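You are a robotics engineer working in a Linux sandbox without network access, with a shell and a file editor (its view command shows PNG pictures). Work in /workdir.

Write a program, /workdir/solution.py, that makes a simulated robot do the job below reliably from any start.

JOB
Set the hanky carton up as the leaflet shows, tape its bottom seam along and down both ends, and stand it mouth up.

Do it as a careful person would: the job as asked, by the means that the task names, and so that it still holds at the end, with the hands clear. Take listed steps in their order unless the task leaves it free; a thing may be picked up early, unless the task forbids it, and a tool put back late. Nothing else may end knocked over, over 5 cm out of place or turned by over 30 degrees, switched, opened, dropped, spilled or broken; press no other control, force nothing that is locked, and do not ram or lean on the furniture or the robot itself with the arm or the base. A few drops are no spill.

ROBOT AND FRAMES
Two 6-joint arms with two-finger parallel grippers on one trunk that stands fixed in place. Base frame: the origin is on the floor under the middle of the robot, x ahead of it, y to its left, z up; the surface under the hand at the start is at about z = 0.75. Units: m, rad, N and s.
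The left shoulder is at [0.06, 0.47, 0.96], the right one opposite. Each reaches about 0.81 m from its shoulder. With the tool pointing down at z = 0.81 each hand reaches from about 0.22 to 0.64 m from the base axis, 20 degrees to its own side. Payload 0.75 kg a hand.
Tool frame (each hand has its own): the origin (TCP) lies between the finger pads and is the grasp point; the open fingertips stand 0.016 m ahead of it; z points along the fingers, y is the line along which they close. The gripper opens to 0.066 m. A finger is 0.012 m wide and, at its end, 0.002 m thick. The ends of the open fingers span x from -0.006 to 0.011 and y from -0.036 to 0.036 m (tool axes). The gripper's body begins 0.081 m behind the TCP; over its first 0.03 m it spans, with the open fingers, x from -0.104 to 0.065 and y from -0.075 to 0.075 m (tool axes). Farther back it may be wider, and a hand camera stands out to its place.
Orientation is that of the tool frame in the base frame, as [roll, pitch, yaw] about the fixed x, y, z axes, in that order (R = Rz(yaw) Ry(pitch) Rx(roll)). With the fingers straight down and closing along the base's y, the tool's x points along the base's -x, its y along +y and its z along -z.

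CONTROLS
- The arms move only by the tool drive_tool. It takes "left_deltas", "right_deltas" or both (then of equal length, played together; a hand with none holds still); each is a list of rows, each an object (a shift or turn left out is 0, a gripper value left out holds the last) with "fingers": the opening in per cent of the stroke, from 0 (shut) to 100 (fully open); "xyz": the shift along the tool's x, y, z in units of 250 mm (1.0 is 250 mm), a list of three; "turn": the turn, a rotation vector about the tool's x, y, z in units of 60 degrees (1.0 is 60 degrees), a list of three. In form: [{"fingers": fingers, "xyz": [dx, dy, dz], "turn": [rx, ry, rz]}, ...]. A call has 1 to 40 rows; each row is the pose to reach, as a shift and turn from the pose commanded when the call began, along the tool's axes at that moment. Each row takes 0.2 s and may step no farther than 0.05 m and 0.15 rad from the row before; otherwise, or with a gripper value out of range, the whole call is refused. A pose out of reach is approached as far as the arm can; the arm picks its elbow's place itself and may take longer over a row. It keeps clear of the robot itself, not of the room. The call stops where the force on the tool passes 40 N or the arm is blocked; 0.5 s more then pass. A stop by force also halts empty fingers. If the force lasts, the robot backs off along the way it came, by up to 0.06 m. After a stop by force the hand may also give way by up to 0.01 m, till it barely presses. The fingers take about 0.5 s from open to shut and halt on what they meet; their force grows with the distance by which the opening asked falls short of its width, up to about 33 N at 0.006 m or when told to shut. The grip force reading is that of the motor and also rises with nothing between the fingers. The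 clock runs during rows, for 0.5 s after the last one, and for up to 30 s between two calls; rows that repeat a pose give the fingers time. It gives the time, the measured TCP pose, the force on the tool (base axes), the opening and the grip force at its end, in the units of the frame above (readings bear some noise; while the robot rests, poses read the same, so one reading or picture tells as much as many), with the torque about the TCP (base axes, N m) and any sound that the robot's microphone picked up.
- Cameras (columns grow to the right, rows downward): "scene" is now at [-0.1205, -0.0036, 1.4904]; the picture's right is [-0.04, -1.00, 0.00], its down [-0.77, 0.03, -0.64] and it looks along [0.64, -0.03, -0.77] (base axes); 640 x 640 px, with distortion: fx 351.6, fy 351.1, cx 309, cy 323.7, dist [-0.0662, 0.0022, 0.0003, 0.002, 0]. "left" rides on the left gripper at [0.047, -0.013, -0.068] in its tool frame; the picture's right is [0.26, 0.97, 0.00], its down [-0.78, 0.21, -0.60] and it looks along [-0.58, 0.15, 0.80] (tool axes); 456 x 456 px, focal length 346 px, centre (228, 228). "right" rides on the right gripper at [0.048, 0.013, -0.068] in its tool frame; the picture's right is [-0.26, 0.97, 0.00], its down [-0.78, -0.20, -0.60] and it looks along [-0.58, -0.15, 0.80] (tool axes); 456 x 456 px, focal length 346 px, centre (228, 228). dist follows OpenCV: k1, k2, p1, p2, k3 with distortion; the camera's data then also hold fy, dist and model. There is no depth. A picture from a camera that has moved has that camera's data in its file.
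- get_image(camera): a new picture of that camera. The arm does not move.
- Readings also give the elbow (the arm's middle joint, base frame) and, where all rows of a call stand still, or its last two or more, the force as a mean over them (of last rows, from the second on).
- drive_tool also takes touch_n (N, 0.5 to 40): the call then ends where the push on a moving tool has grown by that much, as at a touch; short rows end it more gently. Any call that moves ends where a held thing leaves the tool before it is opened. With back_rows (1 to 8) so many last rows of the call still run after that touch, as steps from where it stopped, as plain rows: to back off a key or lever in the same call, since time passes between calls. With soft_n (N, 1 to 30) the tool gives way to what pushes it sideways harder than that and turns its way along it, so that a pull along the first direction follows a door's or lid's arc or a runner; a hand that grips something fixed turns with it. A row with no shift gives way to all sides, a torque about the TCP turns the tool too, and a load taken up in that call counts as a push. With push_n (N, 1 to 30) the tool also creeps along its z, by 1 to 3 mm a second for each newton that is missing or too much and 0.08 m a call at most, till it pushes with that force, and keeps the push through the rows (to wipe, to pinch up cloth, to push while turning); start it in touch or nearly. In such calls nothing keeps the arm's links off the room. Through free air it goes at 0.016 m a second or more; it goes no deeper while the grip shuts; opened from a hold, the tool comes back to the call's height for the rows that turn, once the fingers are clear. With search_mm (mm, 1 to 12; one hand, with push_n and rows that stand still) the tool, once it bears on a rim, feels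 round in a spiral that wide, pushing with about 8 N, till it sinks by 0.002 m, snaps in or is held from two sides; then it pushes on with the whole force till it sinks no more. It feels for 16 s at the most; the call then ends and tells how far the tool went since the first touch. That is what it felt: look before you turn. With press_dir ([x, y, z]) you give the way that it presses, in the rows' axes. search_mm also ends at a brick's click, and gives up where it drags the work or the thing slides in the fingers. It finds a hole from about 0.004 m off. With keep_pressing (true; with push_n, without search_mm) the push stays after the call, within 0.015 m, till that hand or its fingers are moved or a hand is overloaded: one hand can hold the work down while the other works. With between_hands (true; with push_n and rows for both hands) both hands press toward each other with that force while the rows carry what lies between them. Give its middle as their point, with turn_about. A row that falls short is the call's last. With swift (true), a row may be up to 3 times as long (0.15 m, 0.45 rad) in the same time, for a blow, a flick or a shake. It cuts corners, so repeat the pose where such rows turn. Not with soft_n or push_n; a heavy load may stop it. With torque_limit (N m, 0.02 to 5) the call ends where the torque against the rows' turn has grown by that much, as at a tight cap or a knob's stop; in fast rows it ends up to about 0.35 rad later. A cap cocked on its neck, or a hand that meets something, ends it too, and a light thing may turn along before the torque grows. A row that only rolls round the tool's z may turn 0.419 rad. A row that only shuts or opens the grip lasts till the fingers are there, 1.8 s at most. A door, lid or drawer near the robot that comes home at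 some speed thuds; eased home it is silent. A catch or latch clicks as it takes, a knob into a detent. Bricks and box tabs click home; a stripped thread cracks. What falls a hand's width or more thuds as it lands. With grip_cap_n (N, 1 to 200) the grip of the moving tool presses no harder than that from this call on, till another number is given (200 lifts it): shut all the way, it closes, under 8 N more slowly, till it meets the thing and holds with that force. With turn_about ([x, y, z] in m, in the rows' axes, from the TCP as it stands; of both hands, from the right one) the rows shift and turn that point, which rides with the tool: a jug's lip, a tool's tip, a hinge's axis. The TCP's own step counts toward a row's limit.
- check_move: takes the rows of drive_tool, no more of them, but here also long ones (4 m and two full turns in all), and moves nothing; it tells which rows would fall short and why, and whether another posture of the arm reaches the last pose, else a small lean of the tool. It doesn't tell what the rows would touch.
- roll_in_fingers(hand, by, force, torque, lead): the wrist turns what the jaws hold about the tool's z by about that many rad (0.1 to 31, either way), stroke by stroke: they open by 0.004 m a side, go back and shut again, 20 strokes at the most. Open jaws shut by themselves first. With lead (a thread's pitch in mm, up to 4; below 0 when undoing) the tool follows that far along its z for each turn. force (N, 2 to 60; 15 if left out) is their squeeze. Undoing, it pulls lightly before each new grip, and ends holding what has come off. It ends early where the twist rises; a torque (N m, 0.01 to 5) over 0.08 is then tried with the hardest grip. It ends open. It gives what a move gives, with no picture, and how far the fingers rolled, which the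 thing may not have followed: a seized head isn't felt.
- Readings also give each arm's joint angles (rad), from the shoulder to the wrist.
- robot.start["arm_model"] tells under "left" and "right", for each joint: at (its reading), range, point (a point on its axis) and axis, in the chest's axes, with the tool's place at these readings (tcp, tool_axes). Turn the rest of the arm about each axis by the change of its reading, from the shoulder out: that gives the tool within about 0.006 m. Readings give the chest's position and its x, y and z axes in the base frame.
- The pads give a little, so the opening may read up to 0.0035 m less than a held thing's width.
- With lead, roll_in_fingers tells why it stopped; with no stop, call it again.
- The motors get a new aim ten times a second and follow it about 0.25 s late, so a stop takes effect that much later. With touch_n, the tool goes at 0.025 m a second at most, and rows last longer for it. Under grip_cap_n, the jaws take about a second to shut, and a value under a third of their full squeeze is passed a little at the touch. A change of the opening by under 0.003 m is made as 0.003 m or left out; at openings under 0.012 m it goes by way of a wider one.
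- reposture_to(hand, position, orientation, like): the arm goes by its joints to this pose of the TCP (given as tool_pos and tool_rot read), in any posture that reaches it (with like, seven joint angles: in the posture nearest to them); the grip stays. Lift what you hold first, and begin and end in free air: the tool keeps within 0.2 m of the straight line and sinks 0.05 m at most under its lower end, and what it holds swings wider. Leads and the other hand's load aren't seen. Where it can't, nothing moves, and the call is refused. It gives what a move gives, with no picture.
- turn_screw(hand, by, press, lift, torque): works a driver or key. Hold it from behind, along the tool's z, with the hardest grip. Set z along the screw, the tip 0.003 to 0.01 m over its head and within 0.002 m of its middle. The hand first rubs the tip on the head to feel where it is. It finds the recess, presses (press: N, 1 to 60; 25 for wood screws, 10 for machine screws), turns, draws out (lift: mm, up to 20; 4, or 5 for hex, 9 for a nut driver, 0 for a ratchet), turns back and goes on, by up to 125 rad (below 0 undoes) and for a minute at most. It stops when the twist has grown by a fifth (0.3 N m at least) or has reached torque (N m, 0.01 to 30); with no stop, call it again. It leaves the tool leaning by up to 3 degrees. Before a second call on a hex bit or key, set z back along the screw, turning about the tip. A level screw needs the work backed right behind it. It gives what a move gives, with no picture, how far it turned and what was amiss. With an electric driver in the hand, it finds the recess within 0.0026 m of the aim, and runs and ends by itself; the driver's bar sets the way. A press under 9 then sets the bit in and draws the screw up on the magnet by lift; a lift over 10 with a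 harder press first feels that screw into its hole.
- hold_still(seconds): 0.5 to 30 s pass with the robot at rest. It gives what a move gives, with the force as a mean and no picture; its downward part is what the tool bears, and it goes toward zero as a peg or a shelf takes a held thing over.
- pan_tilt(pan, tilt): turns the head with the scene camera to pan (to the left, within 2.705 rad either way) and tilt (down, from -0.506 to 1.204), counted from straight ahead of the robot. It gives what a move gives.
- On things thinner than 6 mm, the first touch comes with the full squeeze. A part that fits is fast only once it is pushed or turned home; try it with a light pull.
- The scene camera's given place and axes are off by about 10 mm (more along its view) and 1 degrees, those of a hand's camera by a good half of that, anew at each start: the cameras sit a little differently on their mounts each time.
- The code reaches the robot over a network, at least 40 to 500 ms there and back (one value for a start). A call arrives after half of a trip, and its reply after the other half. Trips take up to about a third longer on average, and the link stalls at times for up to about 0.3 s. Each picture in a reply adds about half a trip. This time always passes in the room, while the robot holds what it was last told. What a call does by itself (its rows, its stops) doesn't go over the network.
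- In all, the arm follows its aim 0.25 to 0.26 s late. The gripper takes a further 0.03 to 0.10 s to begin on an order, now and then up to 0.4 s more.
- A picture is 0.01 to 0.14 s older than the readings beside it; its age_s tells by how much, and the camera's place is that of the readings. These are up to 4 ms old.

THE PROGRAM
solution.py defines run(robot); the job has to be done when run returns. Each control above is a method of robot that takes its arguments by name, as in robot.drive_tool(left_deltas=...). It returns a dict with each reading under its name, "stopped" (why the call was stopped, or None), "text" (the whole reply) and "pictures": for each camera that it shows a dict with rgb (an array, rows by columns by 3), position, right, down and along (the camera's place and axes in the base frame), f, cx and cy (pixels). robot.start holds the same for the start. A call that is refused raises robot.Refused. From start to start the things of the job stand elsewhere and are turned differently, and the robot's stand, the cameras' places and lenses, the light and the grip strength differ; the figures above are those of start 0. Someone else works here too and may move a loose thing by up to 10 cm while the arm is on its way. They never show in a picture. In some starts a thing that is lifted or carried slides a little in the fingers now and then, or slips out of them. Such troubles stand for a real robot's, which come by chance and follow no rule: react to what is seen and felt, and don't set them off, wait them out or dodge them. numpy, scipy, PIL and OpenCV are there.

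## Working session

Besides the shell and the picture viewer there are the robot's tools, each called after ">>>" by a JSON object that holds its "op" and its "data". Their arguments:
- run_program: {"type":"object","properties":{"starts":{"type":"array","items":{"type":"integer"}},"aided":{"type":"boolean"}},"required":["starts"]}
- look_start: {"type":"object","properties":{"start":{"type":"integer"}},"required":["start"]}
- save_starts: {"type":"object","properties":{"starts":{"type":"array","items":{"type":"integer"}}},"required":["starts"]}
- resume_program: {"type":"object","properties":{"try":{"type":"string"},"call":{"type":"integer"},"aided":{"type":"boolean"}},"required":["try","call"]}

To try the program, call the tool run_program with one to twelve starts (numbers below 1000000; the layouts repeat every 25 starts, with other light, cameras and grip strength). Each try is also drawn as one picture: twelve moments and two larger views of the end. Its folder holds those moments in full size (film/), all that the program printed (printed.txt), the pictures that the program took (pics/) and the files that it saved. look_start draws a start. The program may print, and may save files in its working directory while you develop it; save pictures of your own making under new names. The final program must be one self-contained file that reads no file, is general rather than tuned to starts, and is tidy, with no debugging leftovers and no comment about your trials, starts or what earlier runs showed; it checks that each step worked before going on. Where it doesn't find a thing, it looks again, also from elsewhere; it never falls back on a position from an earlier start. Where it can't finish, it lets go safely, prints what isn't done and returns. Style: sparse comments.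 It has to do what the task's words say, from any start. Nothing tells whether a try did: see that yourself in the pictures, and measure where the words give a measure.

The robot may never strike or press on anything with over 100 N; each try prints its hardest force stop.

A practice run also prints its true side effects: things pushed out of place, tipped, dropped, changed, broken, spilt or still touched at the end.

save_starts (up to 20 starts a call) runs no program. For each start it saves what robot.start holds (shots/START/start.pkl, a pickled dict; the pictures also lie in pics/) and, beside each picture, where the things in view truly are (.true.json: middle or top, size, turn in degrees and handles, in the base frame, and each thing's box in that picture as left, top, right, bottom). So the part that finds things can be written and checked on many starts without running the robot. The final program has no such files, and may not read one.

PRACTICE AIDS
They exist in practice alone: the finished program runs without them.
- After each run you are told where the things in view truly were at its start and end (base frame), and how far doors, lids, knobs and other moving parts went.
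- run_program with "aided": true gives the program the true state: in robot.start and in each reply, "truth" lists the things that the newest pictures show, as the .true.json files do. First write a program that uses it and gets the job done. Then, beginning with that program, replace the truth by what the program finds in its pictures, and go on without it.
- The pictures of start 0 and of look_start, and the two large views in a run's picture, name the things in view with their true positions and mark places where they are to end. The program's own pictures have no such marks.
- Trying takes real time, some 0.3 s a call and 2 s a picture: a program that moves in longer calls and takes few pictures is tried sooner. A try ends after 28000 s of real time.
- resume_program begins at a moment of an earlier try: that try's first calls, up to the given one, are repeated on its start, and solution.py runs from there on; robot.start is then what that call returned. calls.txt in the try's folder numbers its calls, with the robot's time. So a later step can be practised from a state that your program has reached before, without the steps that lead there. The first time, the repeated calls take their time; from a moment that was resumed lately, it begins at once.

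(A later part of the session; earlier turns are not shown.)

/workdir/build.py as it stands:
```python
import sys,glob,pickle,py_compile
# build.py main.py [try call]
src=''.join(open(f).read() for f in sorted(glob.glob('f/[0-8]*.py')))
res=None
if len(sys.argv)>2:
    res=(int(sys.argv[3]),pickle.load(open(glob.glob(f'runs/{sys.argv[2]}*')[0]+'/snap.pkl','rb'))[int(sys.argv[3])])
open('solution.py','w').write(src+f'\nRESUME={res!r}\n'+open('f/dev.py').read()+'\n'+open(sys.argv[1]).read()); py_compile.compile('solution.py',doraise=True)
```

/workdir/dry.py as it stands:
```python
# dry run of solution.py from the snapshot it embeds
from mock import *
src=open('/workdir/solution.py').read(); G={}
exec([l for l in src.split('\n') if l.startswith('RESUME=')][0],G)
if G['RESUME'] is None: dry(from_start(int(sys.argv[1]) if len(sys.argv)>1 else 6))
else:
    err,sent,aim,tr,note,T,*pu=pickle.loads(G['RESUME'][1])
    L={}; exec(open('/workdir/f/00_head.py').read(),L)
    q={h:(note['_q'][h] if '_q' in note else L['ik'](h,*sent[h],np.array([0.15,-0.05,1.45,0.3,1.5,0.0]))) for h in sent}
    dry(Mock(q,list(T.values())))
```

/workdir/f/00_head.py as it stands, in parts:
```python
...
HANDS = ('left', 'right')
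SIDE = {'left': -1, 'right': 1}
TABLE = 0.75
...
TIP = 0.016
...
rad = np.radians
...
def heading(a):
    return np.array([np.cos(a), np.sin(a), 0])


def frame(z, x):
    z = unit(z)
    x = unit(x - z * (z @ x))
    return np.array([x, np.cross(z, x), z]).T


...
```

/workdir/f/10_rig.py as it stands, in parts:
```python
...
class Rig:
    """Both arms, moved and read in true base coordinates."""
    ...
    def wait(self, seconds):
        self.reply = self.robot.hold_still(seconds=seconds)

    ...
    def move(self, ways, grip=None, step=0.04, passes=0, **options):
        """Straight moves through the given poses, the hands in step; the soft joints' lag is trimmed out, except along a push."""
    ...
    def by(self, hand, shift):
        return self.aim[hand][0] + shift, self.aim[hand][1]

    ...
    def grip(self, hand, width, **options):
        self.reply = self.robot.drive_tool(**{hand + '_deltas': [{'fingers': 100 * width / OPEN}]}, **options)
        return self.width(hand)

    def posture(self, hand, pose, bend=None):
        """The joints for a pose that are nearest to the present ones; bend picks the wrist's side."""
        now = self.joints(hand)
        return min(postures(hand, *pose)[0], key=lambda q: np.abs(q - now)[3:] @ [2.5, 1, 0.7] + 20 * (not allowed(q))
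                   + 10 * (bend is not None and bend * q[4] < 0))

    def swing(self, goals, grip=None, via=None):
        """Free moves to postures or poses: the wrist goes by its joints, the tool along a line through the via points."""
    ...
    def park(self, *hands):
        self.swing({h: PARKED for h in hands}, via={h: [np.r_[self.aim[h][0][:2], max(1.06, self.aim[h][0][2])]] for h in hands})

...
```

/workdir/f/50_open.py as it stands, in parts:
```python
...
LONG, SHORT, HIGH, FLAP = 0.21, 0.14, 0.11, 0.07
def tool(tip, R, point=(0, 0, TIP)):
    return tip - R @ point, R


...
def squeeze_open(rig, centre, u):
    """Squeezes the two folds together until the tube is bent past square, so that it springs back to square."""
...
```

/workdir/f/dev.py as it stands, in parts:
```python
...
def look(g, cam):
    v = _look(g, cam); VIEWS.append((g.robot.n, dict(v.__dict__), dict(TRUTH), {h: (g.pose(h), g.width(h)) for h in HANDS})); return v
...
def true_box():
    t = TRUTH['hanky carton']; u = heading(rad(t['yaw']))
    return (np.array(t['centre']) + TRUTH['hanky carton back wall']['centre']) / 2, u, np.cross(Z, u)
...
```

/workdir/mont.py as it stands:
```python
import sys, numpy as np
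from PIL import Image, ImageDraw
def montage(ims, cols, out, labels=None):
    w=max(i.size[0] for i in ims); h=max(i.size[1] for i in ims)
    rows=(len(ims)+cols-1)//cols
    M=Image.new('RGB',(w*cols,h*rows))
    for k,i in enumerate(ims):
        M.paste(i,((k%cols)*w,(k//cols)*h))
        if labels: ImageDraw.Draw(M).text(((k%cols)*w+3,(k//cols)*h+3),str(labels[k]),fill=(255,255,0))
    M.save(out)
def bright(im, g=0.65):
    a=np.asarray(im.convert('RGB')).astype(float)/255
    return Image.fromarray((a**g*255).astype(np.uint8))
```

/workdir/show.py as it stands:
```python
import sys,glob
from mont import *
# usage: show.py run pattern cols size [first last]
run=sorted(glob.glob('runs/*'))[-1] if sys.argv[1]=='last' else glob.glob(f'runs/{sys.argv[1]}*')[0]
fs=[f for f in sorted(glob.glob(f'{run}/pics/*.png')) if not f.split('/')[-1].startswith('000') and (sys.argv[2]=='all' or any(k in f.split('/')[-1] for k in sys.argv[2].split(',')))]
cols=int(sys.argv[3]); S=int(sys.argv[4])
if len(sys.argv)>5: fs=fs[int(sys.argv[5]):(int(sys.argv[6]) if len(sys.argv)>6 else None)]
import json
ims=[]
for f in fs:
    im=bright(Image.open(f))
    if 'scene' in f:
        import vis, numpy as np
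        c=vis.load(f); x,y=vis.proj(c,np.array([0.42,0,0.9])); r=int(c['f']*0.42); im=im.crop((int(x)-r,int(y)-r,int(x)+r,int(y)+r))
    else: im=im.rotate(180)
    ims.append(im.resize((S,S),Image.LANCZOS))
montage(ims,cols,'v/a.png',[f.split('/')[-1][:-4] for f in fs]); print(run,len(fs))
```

```bash
cd /workdir && cat > f/55_fold.py <<'E'


# ---------------------------------------------------------------- standing it up and folding

def stand_up(rig, centre, u, place, along):
    """Pinches the lying tube's upper bottom flap and stands the tube on its top flaps."""
    v = np.cross(Z, u)
    R = frame(v * np.cos(rad(35)) + u * np.sin(rad(35)), -u)
    reach = -(HIGH / 2 + FLAP - 0.022) * v - 0.035 * u + (SHORT / 2 + 0.0015) * Z
    p = centre + reach
    before = (p - 0.06 * R[:, 2], R)
    rig.swing({'left': rig.posture('left', before, -1)}, 0.05, {'left': [before[0] - 0.06 * u - 0.02 * v + 0.1 * Z]})
    rig.move({'left': before})
    rig.move({'left': (p, R)}, step=0.02, passes=1)
    rig.grip('left', 0)
    rig.move({'left': (p + 0.05 * Z, R)})
    turn = np.array([along, -Z, np.cross(Z, along)]).T @ np.array([u, v, Z])
    end = place + (HIGH / 2 + FLAP + 0.004) * Z + turn @ reach
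    high = (end + 0.04 * Z, turn @ R)
    rig.swing({'left': rig.posture('left', high, 1)}, via={'left': [p + 0.13 * Z, (p + end) / 2 + 0.11 * Z]})
    rig.move({'left': (end + 0.015 * Z, turn @ R)}, passes=1)
    rig.move({'left': (end, turn @ R)}, step=0.008)
    rig.grip('left', 0.03)
    rig.move({'left': rig.by('left', 0.06 * Z)})


def fold_short(rig, place, u):
    def hands(angle, lean, r=0.042):
        a, e, poses = rad(angle), rad(lean), {}
        for h in HANDS:
            out = SIDE[h] * u
            hinge = place + out * (LONG / 2 + 0.003) + Z * (FLAP + HIGH - 0.003)
            poses[h] = tool(hinge + r * (Z * np.cos(a) - out * np.sin(a)), frame(-out * np.cos(e) - Z * np.sin(e), -Z), (0.004, 0, TIP))
        return poses

    start = hands(-35, 30, 0.055)
    rig.swing(start, 0.055, {h: [start[h][0] + SIDE[h] * 0.02 * u + 0.09 * Z] for h in HANDS})
    rig.move(hands(-12, 30), passes=1)
    rig.look('scene')
    for angle, lean in ((10, 30), (25, 32), (45, 36), (65, 40), (85, 45), (105, 50), (120, 52), (135, 52)):
        rig.move(hands(angle, lean), step=0.01)
    rig.look('scene')
    rig.move(hands(90, 50))
    rig.move(hands(20, 45, 0.06))
E
cat > m/b.py <<'E'
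def standing():
    c,u,v=true_box(); c[2]=TABLE; return c,u
def main(robot):
    g=Rig(robot); g.look('scene')
    c,u,v=true_box(); c[2]=TABLE+0.073
    stand_up(g,c,u,np.array([0.41,0,TABLE]),heading(rad(-80)))
    g.look('scene')
    if TRUTH['hanky carton']['tilt']<10: c,u=np.array([0.41,0,TABLE]),heading(rad(-80))
    else: c,u=standing()
    fold_short(g,c,u); g.wait(2); g.look('scene')
E
python3 build.py m/b.py 022 51 && V=1 python3 dry.py
```

```text
call 1 left p=[0.336 0.116 0.884] q=[ 1.13  0.53  2.41  0.53 -1.35 -1.66] margin=142 [] 
call 2 left p=[0.336 0.116 0.884] q=[ 1.13  0.53  2.41  0.53 -1.35 -1.66] margin=334 [] 
call 3 left p=[0.381 0.078 0.885] q=[ 1.05  0.59  2.21  0.47 -1.21 -1.71] margin=281 [] 
call 4 left p=[0.381 0.078 0.885] q=[ 1.05  0.59  2.21  0.47 -1.21 -1.71] margin=281 [] 
call 5 left p=[0.381 0.078 0.934] q=[ 1.05  0.42  2.23  0.49 -1.08 -1.77] margin=285 [] 
call 6 left p=[0.476 0.053 1.024] q=[ 0.62  0.53  1.06  0.55  1.15 -0.86] margin=56 [] 
call 7 left p=[0.476 0.053 0.999] q=[ 0.63  0.53  1.14  0.56  1.08 -0.9 ] margin=66 [] 
call 8 left p=[0.476 0.054 1.001] q=[ 0.63  0.53  1.14  0.55  1.08 -0.9 ] margin=66 [] 
call 9 left p=[0.476 0.054 0.987] q=[ 0.63  0.53  1.18  0.56  1.04 -0.92] margin=69 [] 
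call 10 left p=[0.476 0.054 0.987] q=[ 0.63  0.53  1.18  0.56  1.04 -0.92] margin=71 [] 
call 11 left p=[0.475 0.055 1.047] q=[ 0.63  0.52  1.    0.52  1.21 -0.82] margin=48 [] 
call 12 left p=[0.396 0.154 0.993] q=[ 0.43  0.09  2.1   1.51  0.82 -1.96] margin=70 [] 
call 12 right p=[ 0.436 -0.147  0.977] q=[ 0.36  0.38  1.68  1.18  1.19 -1.88] margin=120 [] 
call 13 left p=[0.4   0.132 0.989] q=[ 0.49  0.14  2.05  1.53  0.78 -1.94] margin=242 [] 
call 13 right p=[ 0.431 -0.124  0.974] q=[ 0.41  0.4   1.66  1.2   1.15 -1.86] margin=155 [] 
call 14 left p=[0.399 0.133 0.991] q=[ 0.49  0.13  2.05  1.53  0.77 -1.94] margin=242 [] 
call 14 right p=[ 0.433 -0.125  0.978] q=[ 0.41  0.39  1.65  1.19  1.14 -1.85] margin=154 [] 
call 15 left p=[0.402 0.117 0.992] q=[ 0.52  0.15  2.01  1.52  0.74 -1.91] margin=232 [] 
call 15 right p=[ 0.431 -0.109  0.98 ] q=[ 0.44  0.4   1.63  1.19  1.11 -1.83] margin=149 [] 
call 16 left p=[0.403 0.106 0.989] q=[ 0.55  0.17  1.97  1.46  0.71 -1.83] margin=222 [] 
call 16 right p=[ 0.429 -0.098  0.977] q=[ 0.48  0.41  1.61  1.15  1.08 -1.78] margin=145 [] 
call 17 left p=[0.404 0.093 0.98 ] q=[ 0.59  0.21  1.9   1.31  0.67 -1.68] margin=207 [] 
call 17 right p=[ 0.427 -0.085  0.97 ] q=[ 0.52  0.42  1.57  1.08  1.04 -1.7 ] margin=137 [] 
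call 18 left p=[0.405 0.084 0.967] q=[ 0.62  0.25  1.85  1.17  0.66 -1.54] margin=195 [] 
call 18 right p=[ 0.425 -0.076  0.959] q=[ 0.56  0.44  1.54  0.99  1.01 -1.63] margin=131 [] 
call 19 left p=[0.404 0.079 0.952] q=[ 0.65  0.28  1.79  1.    0.66 -1.37] margin=183 [] 
call 19 right p=[ 0.424 -0.071  0.946] q=[ 0.59  0.46  1.51  0.89  0.99 -1.54] margin=125 [] 
call 20 left p=[0.403 0.079 0.937] q=[ 0.67  0.31  1.75  0.84  0.67 -1.22] margin=174 [] 
call 20 right p=[ 0.424 -0.07   0.932] q=[ 0.61  0.48  1.48  0.78  0.98 -1.46] margin=120 [] 
call 21 left p=[0.402 0.083 0.927] q=[ 0.67  0.33  1.75  0.8   0.68 -1.19] margin=174 [] 
call 21 right p=[ 0.424 -0.074  0.922] q=[ 0.62  0.49  1.48  0.74  0.97 -1.45] margin=121 [] 
call 22 left p=[0.4   0.089 0.918] q=[ 0.66  0.33  1.79  0.83  0.66 -1.24] margin=178 [] 
call 22 right p=[ 0.426 -0.081  0.913] q=[ 0.61  0.5   1.51  0.76  0.96 -1.48] margin=123 [] 
call 23 left p=[0.403 0.078 0.947] q=[ 0.67  0.3   1.73  0.81  0.7  -1.18] margin=170 [] 
call 23 right p=[ 0.424 -0.07   0.943] q=[ 0.62  0.47  1.46  0.76  1.   -1.43] margin=117 [] 
call 24 left p=[0.398 0.1   1.004] q=[ 0.61  0.16  1.78  0.88  0.77 -1.23] margin=175 [] 
call 24 right p=[ 0.428 -0.093  0.998] q=[ 0.54  0.38  1.46  0.83  1.11 -1.46] margin=116 [] 
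```

>>> {"op": "resume_program", "data": {"try": "022_start6", "call": 51, "aided": true}}

```text
start 6: the program ran to its end; ended at 123 s after 30 calls; force stops 1, the hardest at 40 N; side effects: hanky carton back bottom is still touched; hanky carton left bottom is still touched; picture: runs/023_start6/film.png
truly, at the start (base frame, m): hanky carton middle [0.466, 0.077, 0.751], turned -97.0 degrees; hanky carton left bottom flap middle [0.384, 0.123, 0.757], turned to 0.0 degrees (shut 90.0, open 0.0); hanky carton back bottom flap middle [0.359, -0.05, 0.76], turned to 0.0 degrees (shut 90.0, open 0.0); hanky carton front bottom flap middle [0.377, 0.089, 0.751], turned to 0.0 degrees (shut 90.0, open 0.0); hanky carton left wall middle [0.471, 0.112, 0.757], turned to 2.0 degrees (shut 90.0, open 0.0); hanky carton back wall middle [0.449, -0.062, 0.76], turned to 178.0 degrees (shut 90.0, open 0.0); hanky carton left top flap middle [0.557, 0.101, 0.757], turned to 0.0 degrees (shut 90.0, open 0.0); hanky carton back top flap middle [0.538, -0.073, 0.76], turned to 0.0 degrees (shut 90.0, open 0.0); blue tape gun middle [0.466, -0.352, 0.779], turned 8.0 degrees; marker pen middle [0.605, 0.375, 0.759], turned 7.0 degrees; new tape roll middle [0.605, 0.465, 0.774], turned -90.0 degrees
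truly, at the end (base frame, m): hanky carton middle [0.334, -0.017, 0.875], turned -25.0 degrees; hanky carton right bottom flap middle [0.487, -0.029, 0.966], turned to 1.4 degrees (shut 90.0, open 0.0); hanky carton back bottom flap middle [0.452, 0.057, 0.973], turned to -2.7 degrees (shut 90.0, open 0.0); hanky carton left bottom flap middle [0.297, 0.061, 0.966], turned to 3.1 degrees (shut 90.0, open 0.0); hanky carton back wall middle [0.453, 0.06, 0.882], turned to 122.6 degrees (shut 90.0, open 0.0); hanky carton front bottom flap middle [0.331, -0.023, 0.966], turned to -1.4 degrees (shut 90.0, open 0.0); hanky carton left wall middle [0.298, 0.067, 0.879], turned to 57.4 degrees (shut 90.0, open 0.0); hanky carton right wall middle [0.49, -0.025, 0.879], turned to 57.4 degrees (shut 90.0, open 0.0); hanky carton back top flap middle [0.455, 0.064, 0.792], turned to 1.3 degrees (shut 90.0, open 0.0); hanky carton left top flap middle [0.3, 0.072, 0.792], turned to 0.0 degrees (shut 90.0, open 0.0); hanky carton right top flap middle [0.492, -0.02, 0.792], turned to 0.1 degrees (shut 90.0, open 0.0); hanky carton front top flap middle [0.336, -0.013, 0.785], turned to 0.1 degrees (shut 90.0, open 0.0); blue tape gun middle [0.466, -0.352, 0.779], turned 8.0 degrees; marker pen middle [0.605, 0.375, 0.759], turned 7.0 degrees; carton leaflet middle [0.796, 0.104, 0.883], turned -73.0 degrees
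truly, parts that move: hanky carton left bottom flap turns from 90 (shut) to 0 (open) degrees: 0 at the start, 0 to 11.1 on the way, 3.1 at the end; hanky carton back bottom flap turns from 90 (shut) to 0 (open) degrees: 0 at the start, -5.2 to 1.7 on the way, -2.7 at the end; hanky carton front bottom flap turns from 90 (shut) to 0 (open) degrees: 0 at the start, -8.1 to 0.1 on the way, -1.4 at the end; hanky carton left wall turns from 90 (shut) to 0 (open) degrees: 2 at the start, 2 to 135 on the way, 57.4 at the end; hanky carton back wall turns from 90 (shut) to 0 (open) degrees: 178 at the start, 45 to 178 on the way, 122.6 at the end; hanky carton left top flap turns from 90 (shut) to 0 (open) degrees: 0 at the start, 0 to 0 on the way, 0 at the end; hanky carton back top flap turns from 90 (shut) to 0 (open) degrees: 0 at the start, -7.6 to 1.9 on the way, 1.3 at the end; hanky carton right top flap turns from 90 (shut) to 0 (open) degrees: -0 at the start, -0 to 0.1 on the way, 0.1 at the end
```

```bash
cd /workdir && ./L; python3 show.py last scene 4 400
```

```text
/workdir/runs/023_start6
53 89s sw l[313 97 897] e[1 3 3] F[-1 2 2] w50 W=86  [455 10 751] -97/0
54 90s m l[313 96 898] e[1 3 3] F[-0 1 2] W=86  [455 10 751] -97/0
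55 91s m l[356 53 896] e[-0 -0 1] F[-2 2 2] W=86  [455 10 751] -97/0
56 92s g l[356 51 896] e[-1 -2 2] F[-2 3 4] w2 W=86  [455 10 751] -97/0
57 94s m l[358 50 934] e[1 -3 -10] F[4 -2 -5] W=86  [450 13 785] -97/3
58 97s sw l[473 49 1021] e[-1 2 -1] F[-5 3 -3] w2 W=84  [336 9 901] -80/87
60 99s m l[475 47 1000] e[1 1 3] F[0 0 2] W=82  [337 10 883] -79/88
61 100s m l[478 47 990] e[3 0 8] F[0 1 7] W=81  [339 5 878] -79/90
62 101s g l[475 46 982] e[0 -0 0] F[0 0 1] w30 W=81  [339 7 875] -79/90
63 102s m l[473 46 1030] e[-1 -0 -12] F[-4 3 -2] W=81  [339 7 875] -79/90
65 106s sw l[383 159 988] e[1 -0 4] F[-0 -0 1] w55 r[440 -138 989] e[0 0 6] F[0 -1 1] w55 W=81  [339 7 875] -79/90
67 108s m l[386 138 980] e[-0 1 1] F[-3 3 -0] r[434 -115 981] e[-1 1 1] F[-3 -2 -0] W=81  [339 8 875] -78/90
69 109s m l[390 123 979] e[1 2 -1] F[-3 3 -1] r[436 -105 980] e[4 -5 -0] F[-2 -2 1] W=74 lB=6 rB=6 [330 -6 875] -64/90
70 110s m l[392 109 978] e[1 -1 1] F[-4 2 0] r[431 -89 978] e[1 0 1] F[-3 -2 0] W=56 lB=4 rB=3 [318 -16 875] -39/90
71 111s m l[394 96 974] e[0 -2 4] F[-4 4 4] r[431 -80 970] e[4 -4 1] F[-2 -4 2] W=49 lB=3 rB=4 [313 -15 875] -34/90
72 113s m l[395 86 967] e[-0 -3 9] F[-5 5 10] r[434 -75 960] e[8 -7 2] F[-1 -5 2] W=43 bB=-3 fB=-3 lB=6 rB=6 bT=-3 [314 -10 875] -31/90
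73 114s m l[397 78 962] e[1 -6 18] F[-6 6 19] r[420 -60 942] e[-5 2 -3] F[-3 -4 0] W=32 bB=-4 fB=-6 lB=8 rB=2 bT=-6 fT=-2 [318 4 875] -25/90
74 115s m l[397 75 958] e[1 -8 27] F[-11 9 30] r[422 -59 937] e[-3 4 6] F[-4 -6 5] W=30 bB=-5 fB=-8 lB=11 bT=-8 fT=-2 [318 5 875] -25/90
  !! 75 drive_tool stopped in row 2 (left hand): the force on the tool passed its limit at 40 N (the readings are from after the stop); the commanded pose is now the measured one
75 116s m l[398 77 956] e[0 0 0] F[-1 1 1] r[425 -58 937] e[0 0 0] F[0 -0 2] W=31 bB=-5 fB=-8 lB=10 fT=-4 [321 4 875] -24/90
76 118s m l[397 78 951] e[3 -16 39] F[-0 -0 27] r[425 -70 919] e[-2 3 6] F[0 -0 1] W=32 bB=-5 fB=-8 lB=10 bT=-2 [321 1 875] -24/90
78 119s m l[398 84 951] e[2 2 10] F[-2 2 22] r[425 -65 930] e[1 -4 -11] F[-2 -1 -1] W=37 bB=-5 fB=-7 lB=11 [320 -1 876] -27/91
79 120s m l[390 111 958] e[-2 6 -39] F[3 -2 -0] r[428 -84 988] e[-1 -1 -10] F[1 -1 -2] W=57 bB=-3 lB=3 [334 -17 875] -25/87
80 122s wait W=57 bB=-3 lB=3 [334 -17 875] -25/87
runs/023_start6 5
```

View /workdir/v/a.png

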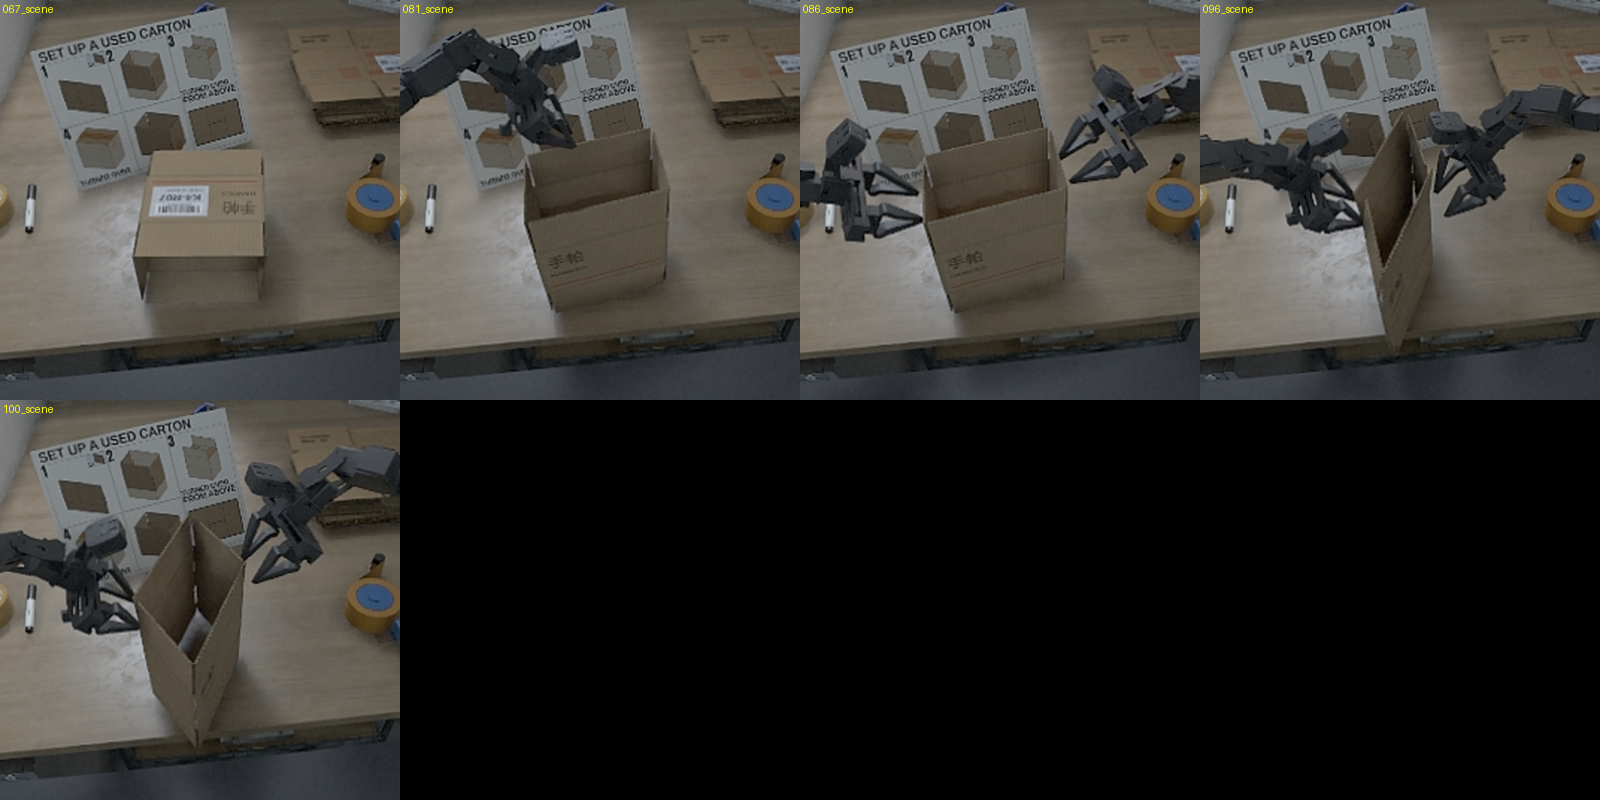

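```bash
cd /workdir && python3 - <<'E'
s=open('f/50_open.py').read()
s=s.replace("    rig.look('scene')\n","    rig.wait(3)\n")
open('f/50_open.py','w').write(s)
s=open('f/55_fold.py').read()
s=s.replace("""    rig.move({'left': (end, turn @ R)}, step=0.008)
    rig.grip('left', 0.03)
    rig.move({'left': rig.by('left', 0.06 * Z)})
""","""    rig.move({'left': (end - 0.003 * Z, turn @ R)}, step=0.008, push={'left': -2 * Z})
""")
s=s[:s.index('def fold_short')]+'''def fold_short(rig, hand, place, u):
    """Bends a short flap in well past square, pushing next to the wall that the other hand holds."""
    out, v = SIDE[hand] * u, np.cross(Z, u)
    hinge = place + out * (LONG / 2 + 0.003) + 0.048 * v + Z * (FLAP + HIGH - 0.003)
    way = -out * np.cos(rad(22)) + v * np.sin(rad(22))

    def pose(angle, lean, r=0.042):
        a, e = rad(angle), rad(lean)
        return tool(hinge + r * (Z * np.cos(a) - out * np.sin(a)), frame(way * np.cos(e) - Z * np.sin(e), -Z), (0.004, 0, TIP))

    start = pose(-35, 30, 0.055)
    rig.swing({hand: start}, 0, {hand: [start[0] + 0.02 * out + 0.09 * Z]})
    rig.move({hand: pose(-12, 30)})
    for angle, lean in ((15, 30), (40, 35), (65, 40), (90, 46), (105, 50), (120, 53), (135, 55)):
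        rig.move({hand: pose(angle, lean)}, step=0.01)
    rig.look('scene')
    rig.wait(3)
    rig.move({hand: [pose(90, 50), pose(40, 45, 0.06)]}, step=0.02)


def hold_back(rig, hand, place, u):
    v = np.cross(Z, u)
    R = frame(-Z * np.cos(rad(35)) - SIDE[hand] * u * np.sin(rad(35)), SIDE[hand] * u)
    p = place + SIDE[hand] * 0.04 * u + (SHORT / 2 + 0.0015) * v + (2 * FLAP + HIGH - 0.022) * Z
    rig.move({hand: [(rig.aim[hand][0] + 0.06 * Z, R), (p + 0.055 * Z, R)]}, 0.05)
    rig.move({hand: (p, R)}, step=0.02, passes=1)
    rig.grip(hand, 0)
    rig.move({hand: (p, R)}, push={hand: -2 * Z})
'''
open('f/55_fold.py','w').write(s)
E
cat > m/b.py <<'E'
def standing():
    if TRUTH['hanky carton']['tilt']<10: return np.array([0.41,0,TABLE]),heading(rad(-80))
    c,u,v=true_box(); c[2]=TABLE; return c,u
def main(robot):
    g=Rig(robot); g.look('scene')
    t=TRUTH['hanky carton']; u=heading(rad(t['yaw'])); centre=np.array(t['centre'])+0.07*u; centre[2]=TABLE
    QUIET[0]=True; squeeze_open(g,centre,u); QUIET[0]=False
    g.park(*HANDS); g.look('scene')
    c,u,v=true_box(); c[2]=TABLE+0.073
    stand_up(g,c,u,np.array([0.41,0,TABLE]),heading(rad(-80)))
    g.look('scene')
    fold_short(g,'right',*standing()); 
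    g.grip('left',0.03); g.move({'left':g.by('left',0.06*Z+0.05*Y)}); g.look('scene')
    hold_back(g,'right',*standing())
    fold_short(g,'left',*standing())
    g.grip('right',0.03); g.move({'right':g.by('right',0.06*Z-0.05*Y)}); g.look('scene')
E
sed -i "/log('  span'/d" f/50_open.py
python3 build.py m/b.py 019 28 && python3 dry.py
```

```text
call 41 right p=[ 0.487 -0.022  1.034] q=[ 0.64  0.89  0.35  0.55  1.57 -0.97] margin=2 ['5:reach2'] 
```

>>> {"op": "resume_program", "data": {"try": "019_start6", "call": 28, "aided": true}}

```text
start 6: the program ran to its end; ended at 145 s after 66 calls; force stops 0; side effects: none; picture: runs/024_start6/film.png
truly, at the start (base frame, m): hanky carton middle [0.466, 0.077, 0.751], turned -97.0 degrees; hanky carton left bottom flap middle [0.384, 0.123, 0.757], turned to 0.0 degrees (shut 90.0, open 0.0); hanky carton back bottom flap middle [0.359, -0.05, 0.76], turned to 0.0 degrees (shut 90.0, open 0.0); hanky carton front bottom flap middle [0.377, 0.089, 0.751], turned to 0.0 degrees (shut 90.0, open 0.0); hanky carton left wall middle [0.471, 0.112, 0.757], turned to 2.0 degrees (shut 90.0, open 0.0); hanky carton back wall middle [0.449, -0.062, 0.76], turned to 178.0 degrees (shut 90.0, open 0.0); hanky carton left top flap middle [0.557, 0.101, 0.757], turned to 0.0 degrees (shut 90.0, open 0.0); hanky carton back top flap middle [0.538, -0.073, 0.76], turned to 0.0 degrees (shut 90.0, open 0.0); blue tape gun middle [0.466, -0.352, 0.779], turned 8.0 degrees; marker pen middle [0.605, 0.375, 0.759], turned 7.0 degrees; new tape roll middle [0.605, 0.465, 0.774], turned -90.0 degrees
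truly, at the end (base frame, m): hanky carton middle [0.345, 0.048, 0.875], turned -77.0 degrees; hanky carton left bottom flap middle [0.393, 0.146, 0.962], turned to -0.2 degrees (shut 90.0, open 0.0); hanky carton left wall middle [0.393, 0.146, 0.875], turned to 70.9 degrees (shut 90.0, open 0.0); hanky carton right bottom flap middle [0.441, -0.061, 0.962], turned to 1.3 degrees (shut 90.0, open 0.0); hanky carton back bottom flap middle [0.487, 0.035, 0.966], turned to 1.4 degrees (shut 90.0, open 0.0); hanky carton front bottom flap middle [0.346, 0.048, 0.966], turned to 0.1 degrees (shut 90.0, open 0.0); hanky carton back wall middle [0.488, 0.035, 0.875], turned to 109.1 degrees (shut 90.0, open 0.0); hanky carton left top flap middle [0.393, 0.146, 0.788], turned to -0.0 degrees (shut 90.0, open 0.0); hanky carton back top flap middle [0.488, 0.035, 0.785], turned to 0.6 degrees (shut 90.0, open 0.0); hanky carton front top flap middle [0.346, 0.048, 0.785], turned to 1.5 degrees (shut 90.0, open 0.0); hanky carton right top flap middle [0.441, -0.063, 0.788], turned to -1.3 degrees (shut 90.0, open 0.0); marker pen middle [0.605, 0.375, 0.759], turned 7.0 degrees; carton leaflet middle [0.796, 0.104, 0.883], turned -73.0 degrees; new tape roll middle [0.605, 0.465, 0.774], turned -90.0 degrees; blue tape gun middle [0.466, -0.352, 0.779], turned 8.0 degrees
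truly, parts that move: hanky carton left bottom flap turns from 90 (shut) to 0 (open) degrees: 0 at the start, -0.2 to 7.2 on the way, -0.2 at the end; hanky carton back bottom flap turns from 90 (shut) to 0 (open) degrees: 0 at the start, -3.1 to 2 on the way, 1.4 at the end; hanky carton front bottom flap turns from 90 (shut) to 0 (open) degrees: 0 at the start, 0 to 0.1 on the way, 0.1 at the end; hanky carton left wall turns from 90 (shut) to 0 (open) degrees: 2 at the start, 2 to 135 on the way, 70.9 at the end; hanky carton back wall turns from 90 (shut) to 0 (open) degrees: 178 at the start, 45 to 178 on the way, 109.1 at the end; hanky carton left top flap turns from 90 (shut) to 0 (open) degrees: 0 at the start, 0 to 0 on the way, -0 at the end; hanky carton back top flap turns from 90 (shut) to 0 (open) degrees: 0 at the start, 0 to 4.9 on the way, 0.6 at the end; hanky carton right top flap turns from 90 (shut) to 0 (open) degrees: -0 at the start, -1.9 to 0.2 on the way, -1.3 at the end
```

```bash
cd /workdir && ./L; python3 show.py last scene 3 420 1
```

```text
/workdir/runs/024_start6
49 86s sw l[436 354 1124] e[2 -0 -4] F[4 -0 1] w66 r[434 -356 1120] e[-0 -2 -8] F[1 0 -1] w66 W=90  [456 5 751] -97/0
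51 91s sw l[315 96 897] e[1 3 3] F[-0 2 2] w50 W=90  [456 5 751] -97/0
52 92s m l[315 96 898] e[1 3 3] F[-1 2 2] W=90  [456 5 751] -97/0
53 93s m l[358 52 895] e[-0 -0 1] F[-2 2 1] W=90  [456 5 751] -97/0
54 94s g l[357 50 896] e[-1 -2 2] F[-2 1 4] w2 W=90  [456 5 751] -97/0
55 95s m l[359 50 935] e[1 -3 -9] F[2 -3 -5] W=89  [451 10 785] -97/3
56 99s sw l[474 49 1021] e[-1 2 -1] F[-5 3 -3] w2 W=86  [337 0 905] -80/88
58 100s m l[474 47 998] e[-0 1 1] F[1 0 1] W=86  [338 -2 882] -80/87
59 102s m l[478 48 985] e[3 1 6] F[2 1 14] W=86  [338 -3 877] -79/91
61 105s sw r[481 -134 989] e[0 -0 5] F[0 1 2] w0 W=86  [338 -3 877] -79/91
62 106s m r[474 -112 980] e[-3 -1 0] F[-3 -3 0] W=84 rB=2 [338 0 877] -79/91
63 107s m r[479 -102 979] e[6 -9 0] F[-4 -6 1] W=71 rB=9 [339 34 876] -79/90
64 108s m r[473 -80 972] e[3 -5 -0] F[-6 -8 1] W=54 bB=-3 rB=9 bT=3 [355 69 875] -75/90
65 109s m r[458 -55 959] e[-10 9 1] F[-4 -4 -0] W=37 rB=3 bT=3 [376 104 876] -74/91
66 110s m r[466 -57 941] e[-1 1 -0] F[-6 -4 1] W=34 bT=3 [380 110 876] -74/91
67 112s m r[469 -56 938] e[1 3 7] F[-4 -4 4] W=33 bT=3 [383 114 876] -74/91
68 113s m r[470 -55 938] e[1 7 17] F[-4 -3 15] W=32 bT=4 [384 114 875] -74/90
69 114s m r[471 -70 902] e[1 -2 -10] F[-1 -1 2] W=44 bT=4 [368 91 876] -74/90
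71 118s wait W=45 bT=4 [367 89 876] -74/90
72 119s m r[468 -64 963] e[1 -2 -24] F[1 1 -1] W=39  [373 102 878] -74/92
73 120s g l[476 49 972] e[2 2 -7] F[0 0 1] w30 W=50  [358 87 875] -72/90
74 121s m l[476 94 1025] e[2 -3 -14] F[4 -4 1] W=62  [347 84 875] -76/90
  !! 76 drive_tool right hand out of reach, approached as far as the arm can: row 5 (row 5: the arm is stretched; short by 0.004 m and 0.0 rad)
76 123s m r[474 -28 1050] e[0 0 0] F[-3 -2 -0] W=63  [347 84 875] -76/90
  !! 77 drive_tool right hand out of reach, approached as far as the arm can: row 1 (row 1: the arm is stretched; short by 0.013 m and 0.0 rad)
77 124s m r[475 -28 1049] e[0 0 0] F[-2 -2 -0] W=63  [347 84 875] -76/90
78 125s g r[475 -28 1049] e[0 0 0] F[-2 -2 0] w0 W=63  [347 84 875] -76/90
  !! 79 drive_tool right hand out of reach, approached as far as the arm can: row 1 (row 1: the arm is stretched; short by 0.033 m and 0.017 rad)
79 126s m r[477 -25 1044] e[0 0 0] F[-2 -3 -1] W=63  [347 84 875] -76/90
80 129s sw l[423 224 988] e[-0 -1 5] F[0 0 1] w0 W=63  [347 84 875] -76/90
81 129s m l[424 204 978] e[-5 0 -2] F[-3 1 -1] W=63  [347 84 875] -76/90
82 130s m l[434 185 980] e[1 1 1] F[-2 2 0] W=63  [347 84 875] -76/90
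83 132s m l[438 169 974] e[0 1 2] F[-3 2 -0] W=64  [348 78 875] -76/90
84 133s m l[442 157 958] e[1 1 0] F[-3 2 0] W=66  [347 63 875] -77/90
85 134s m l[443 152 941] e[-0 0 -0] F[-3 2 0] W=68  [346 52 875] -76/90
86 135s m l[445 151 938] e[2 -1 7] F[-4 3 6] W=71 lB=2 bT=2 [348 47 875] -77/90
87 136s m l[446 151 935] e[3 -4 14] F[-4 3 16] W=71 lB=4 bT=4 fT=-2 [351 48 875] -77/90
88 137s m l[445 154 933] e[4 -7 21] F[-3 2 27] W=71 lB=7 bT=5 fT=-3 [351 50 877] -77/90
90 141s wait W=71 lB=7 bT=5 fT=-3 [352 50 877] -77/90
91 143s m l[439 159 951] e[-3 4 -36] F[4 -2 -0] W=71  [345 48 875] -77/90
92 144s g r[476 -25 1043] e[-0 0 -2] F[-0 0 1] w30 W=71  [345 48 875] -77/90
93 145s m r[479 -75 1087] e[2 -0 -17] F[1 0 -2] W=71  [345 48 875] -77/90
runs/024_start6 7
```

View /workdir/v/a.png

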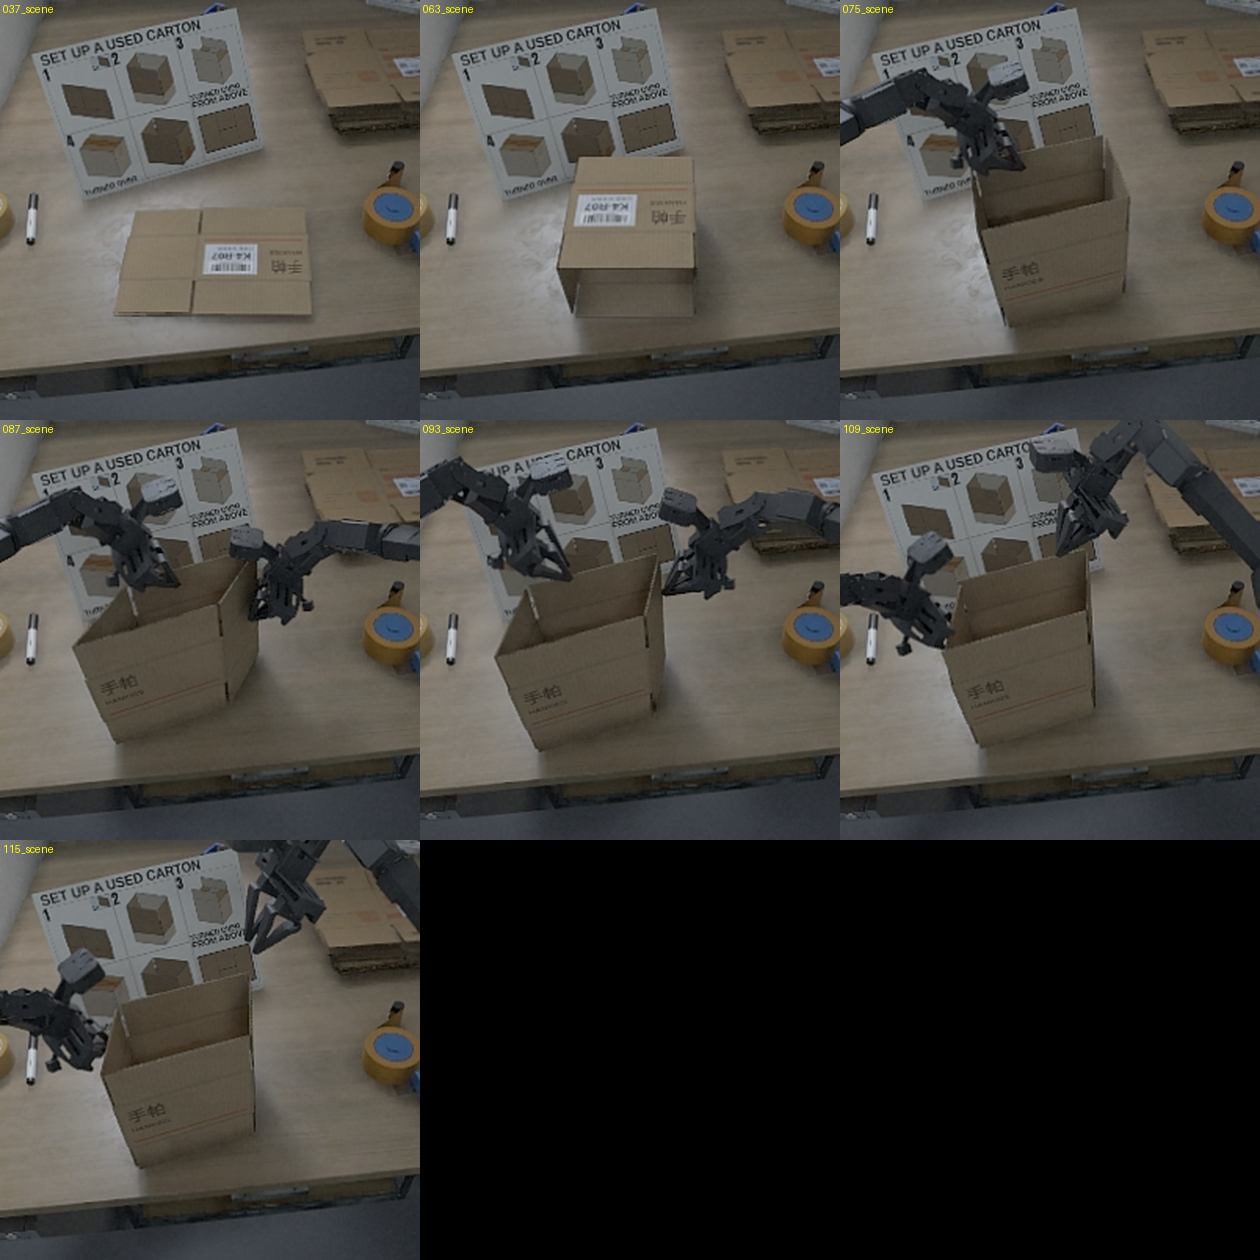

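```bash
cd /workdir && python3 - <<'E'
s=open('f/50_open.py').read()
s=s.replace("    rig.wait(3)\n","")
open('f/50_open.py','w').write(s)
open('f/55_fold.py','w').write('''

# ---------------------------------------------------------------- standing it up and folding

def stand_up(rig, centre, u, place, along):
    """Pinches the lying tube's upper bottom flap and stands the tube on its top flaps."""
    v = np.cross(Z, u)
    R = frame(v * np.cos(rad(38)) - u * np.sin(rad(38)), u)
    reach = -(HIGH / 2 + FLAP - 0.022) * v + 0.03 * u + (SHORT / 2 + 0.0015) * Z
    p = centre + reach
    before = (p - 0.06 * R[:, 2], R)
    rig.swing({'right': rig.posture('right', before, -1)}, 0.05, {'right': [before[0] + 0.06 * u - 0.02 * v + 0.1 * Z]})
    rig.move({'right': (p, R)}, step=0.02, passes=1)
    rig.grip('right', 0)
    rig.move({'right': (p + 0.05 * Z, R)})
    turn = np.array([along, -Z, np.cross(Z, along)]).T @ np.array([u, v, Z])
    end = place + (HIGH / 2 + FLAP + 0.004) * Z + turn @ reach
    high = (end + 0.04 * Z, turn @ R)
    rig.swing({'right': rig.posture('right', high, 1)}, via={'right': [p + 0.13 * Z, (p + end) / 2 + 0.11 * Z]})
    rig.move({'right': (end + 0.015 * Z, turn @ R)})
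    rig.move({'right': (end, turn @ R)}, step=0.008)


def fold_short(rig, hand, place, u):
    """Bends a short flap in well past square, pushing next to the wall that the other hand holds."""
    out, v = SIDE[hand] * u, np.cross(Z, u)
    hinge = place + out * (LONG / 2 + 0.003) + Z * (FLAP + HIGH - 0.003)
    way = -out * np.cos(rad(22)) + v * np.sin(rad(22))

    def pose(angle, lean, r, aside):
        a, e = rad(angle), rad(lean)
        tip = hinge + r * (Z * np.cos(a) - out * np.sin(a)) + aside * v
        return tool(tip, frame(way * np.cos(e) - Z * np.sin(e), -Z), (0.004, 0, TIP))

    start = pose(-35, 30, 0.062, 0.05)
    rig.swing({hand: start}, 0, {hand: [start[0] + 0.02 * out + 0.09 * Z]})
    rig.move({hand: pose(-12, 30, 0.055, 0.053)}, passes=1)
    for k in ((10, 30, 0.054, 0.053), (25, 32, 0.054, 0.052), (45, 36, 0.052, 0.048), (65, 40, 0.05, 0.04), (90, 46, 0.048, 0.03),
              (105, 50, 0.046, 0.03), (120, 53, 0.045, 0.03), (135, 55, 0.045, 0.03)):
        rig.move({hand: pose(*k)}, step=0.01)
    rig.look('scene')
    rig.wait(3)
    rig.move({hand: [pose(90, 50, 0.05, 0.03), pose(30, 45, 0.07, 0.03)]}, step=0.02)


def hold_back(rig, hand, place, u):
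    v = np.cross(Z, u)
    R = frame(-Z * np.cos(rad(38)) - SIDE[hand] * u * np.sin(rad(38)), SIDE[hand] * u)
    p = place + SIDE[hand] * 0.04 * u + (SHORT / 2 + 0.0015) * v + (2 * FLAP + HIGH - 0.022) * Z
    rig.move({hand: [(rig.aim[hand][0] + 0.04 * Z, R), (p + 0.05 * Z, R)]}, 0.05)
    rig.move({hand: (p, R)}, step=0.02, passes=1)
    rig.grip(hand, 0)
''')
E
cat > m/b.py <<'E'
PL,AL=np.array([0.40,0,TABLE]),heading(rad(-92))
def standing():
    if TRUTH['hanky carton']['tilt']<10: return PL,AL
    t=TRUTH['hanky carton back wall']; u=heading(rad(TRUTH['hanky carton']['yaw'])); c=np.array(t['centre'])-0.0715*np.cross(Z,u); c[2]=TABLE; return c,u
def main(robot):
    g=Rig(robot); g.look('scene')
    c,u,v=true_box(); c[2]=TABLE+0.073
    stand_up(g,c,u,PL,AL)
    g.look('scene')
    fold_short(g,'left',*standing()); 
    g.grip('right',0.03); g.move({'right':g.by('right',0.05*Z-0.07*Y)}); g.look('scene')
    hold_back(g,'left',*standing())
    fold_short(g,'right',*standing())
    g.grip('left',0.03); g.move({'left':g.by('left',0.05*Z+0.07*Y)}); g.look('scene')
E
python3 build.py m/b.py 022 51 && V=1 python3 dry.py | awk '{print $2,$3,$NF,$(NF-1)}' | tr '\n' ';'
```

```text
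1 right '11:jump1.1'] ['10:jump1.3',;2 right [] margin=228;3 right [] margin=227;4 right [] margin=227;5 right [] margin=231;6 right [] margin=51;7 right [] margin=60;8 right [] margin=61;9 left [] margin=122;10 left [] margin=205;11 left [] margin=206;12 left [] margin=197;13 left [] margin=188;14 left [] margin=177;15 left [] margin=172;16 left [] margin=167;17 left [] margin=160;18 left [] margin=157;19 left [] margin=157;20 left [] margin=153;21 right [] margin=63;22 right [] margin=70;23 left [] margin=40;24 left [] margin=46;25 left [] margin=58;26 right [] margin=111;27 right [] margin=225;28 right [] margin=223;29 right [] margin=212;30 right [] margin=201;31 right [] margin=189;32 right [] margin=183;33 right [] margin=176;34 right [] margin=169;35 right [] margin=166;36 right [] margin=166;37 right [] margin=162;38 left [] margin=58;39 left [] margin=65;
```

>>> {"op": "resume_program", "data": {"try": "022_start6", "call": 51, "aided": true}}

```text
start 6: the program ran to its end; ended at 151 s after 48 calls; force stops 3, the hardest at 47 N; side effects: hanky carton back bottom is still touched; picture: runs/025_start6/film.png
truly, at the start (base frame, m): hanky carton middle [0.466, 0.077, 0.751], turned -97.0 degrees; hanky carton left bottom flap middle [0.384, 0.123, 0.757], turned to 0.0 degrees (shut 90.0, open 0.0); hanky carton back bottom flap middle [0.359, -0.05, 0.76], turned to 0.0 degrees (shut 90.0, open 0.0); hanky carton front bottom flap middle [0.377, 0.089, 0.751], turned to 0.0 degrees (shut 90.0, open 0.0); hanky carton left wall middle [0.471, 0.112, 0.757], turned to 2.0 degrees (shut 90.0, open 0.0); hanky carton back wall middle [0.449, -0.062, 0.76], turned to 178.0 degrees (shut 90.0, open 0.0); hanky carton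 left top flap middle [0.557, 0.101, 0.757], turned to 0.0 degrees (shut 90.0, open 0.0); hanky carton back top flap middle [0.538, -0.073, 0.76], turned to 0.0 degrees (shut 90.0, open 0.0); blue tape gun middle [0.466, -0.352, 0.779], turned 8.0 degrees; marker pen middle [0.605, 0.375, 0.759], turned 7.0 degrees; new tape roll middle [0.605, 0.465, 0.774], turned -90.0 degrees
truly, at the end (base frame, m): hanky carton middle [0.312, 0.076, 0.9], turned -111.0 degrees; hanky carton right bottom flap middle [0.355, -0.059, 0.971], turned to -0.6 degrees (shut 90.0, open 0.0); hanky carton left bottom flap middle [0.412, 0.111, 0.945], turned to 76.2 degrees (shut 90.0, open 0.0); hanky carton back bottom flap middle [0.453, 0.014, 0.96], turned to 9.1 degrees (shut 90.0, open 0.0); hanky carton left wall middle [0.415, 0.147, 0.886], turned to 86.9 degrees (shut 90.0, open 0.0); hanky carton right wall middle [0.338, -0.052, 0.886], turned to 86.9 degrees (shut 90.0, open 0.0); hanky carton front bottom flap middle [0.329, 0.069, 0.989], turned to -1.3 degrees (shut 90.0, open 0.0); hanky carton back wall middle [0.44, 0.019, 0.871], turned to 93.1 degrees (shut 90.0, open 0.0); hanky carton left top flap middle [0.398, 0.152, 0.801], turned to 1.3 degrees (shut 90.0, open 0.0); hanky carton right top flap middle [0.321, -0.046, 0.801], turned to -1.4 degrees (shut 90.0, open 0.0); hanky carton back top flap middle [0.419, 0.027, 0.784], turned to 7.1 degrees (shut 90.0, open 0.0); hanky carton front top flap middle [0.296, 0.082, 0.812], turned to 1.0 degrees (shut 90.0, open 0.0); carton leaflet middle [0.796, 0.104, 0.883], turned -73.0 degrees; blue tape gun middle [0.466, -0.352, 0.779], turned 8.0 degrees; marker pen middle [0.605, 0.375, 0.759], turned 7.0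 degrees; new tape roll middle [0.605, 0.465, 0.774], turned -90.0 degrees
truly, parts that move: hanky carton left bottom flap turns from 90 (shut) to 0 (open) degrees: 0 at the start, 0 to 130.7 on the way, 76.2 at the end; hanky carton back bottom flap turns from 90 (shut) to 0 (open) degrees: 0 at the start, -3.5 to 18.2 on the way, 9.1 at the end; hanky carton front bottom flap turns from 90 (shut) to 0 (open) degrees: 0 at the start, -5.9 to 0.1 on the way, -1.3 at the end; hanky carton left wall turns from 90 (shut) to 0 (open) degrees: 2 at the start, 2 to 97.6 on the way, 86.9 at the end; hanky carton back wall turns from 90 (shut) to 0 (open) degrees: 178 at the start, 82.4 to 178 on the way, 93.1 at the end; hanky carton left top flap turns from 90 (shut) to 0 (open) degrees: 0 at the start, 0 to 3.3 on the way, 1.3 at the end; hanky carton back top flap turns from 90 (shut) to 0 (open) degrees: 0 at the start, -0.2 to 15.8 on the way, 7.1 at the end; hanky carton right wall turns from 90 (shut) to 0 (open) degrees: 86.5 at the start, 85.9 to 97.6 on the way, 86.9 at the end
```

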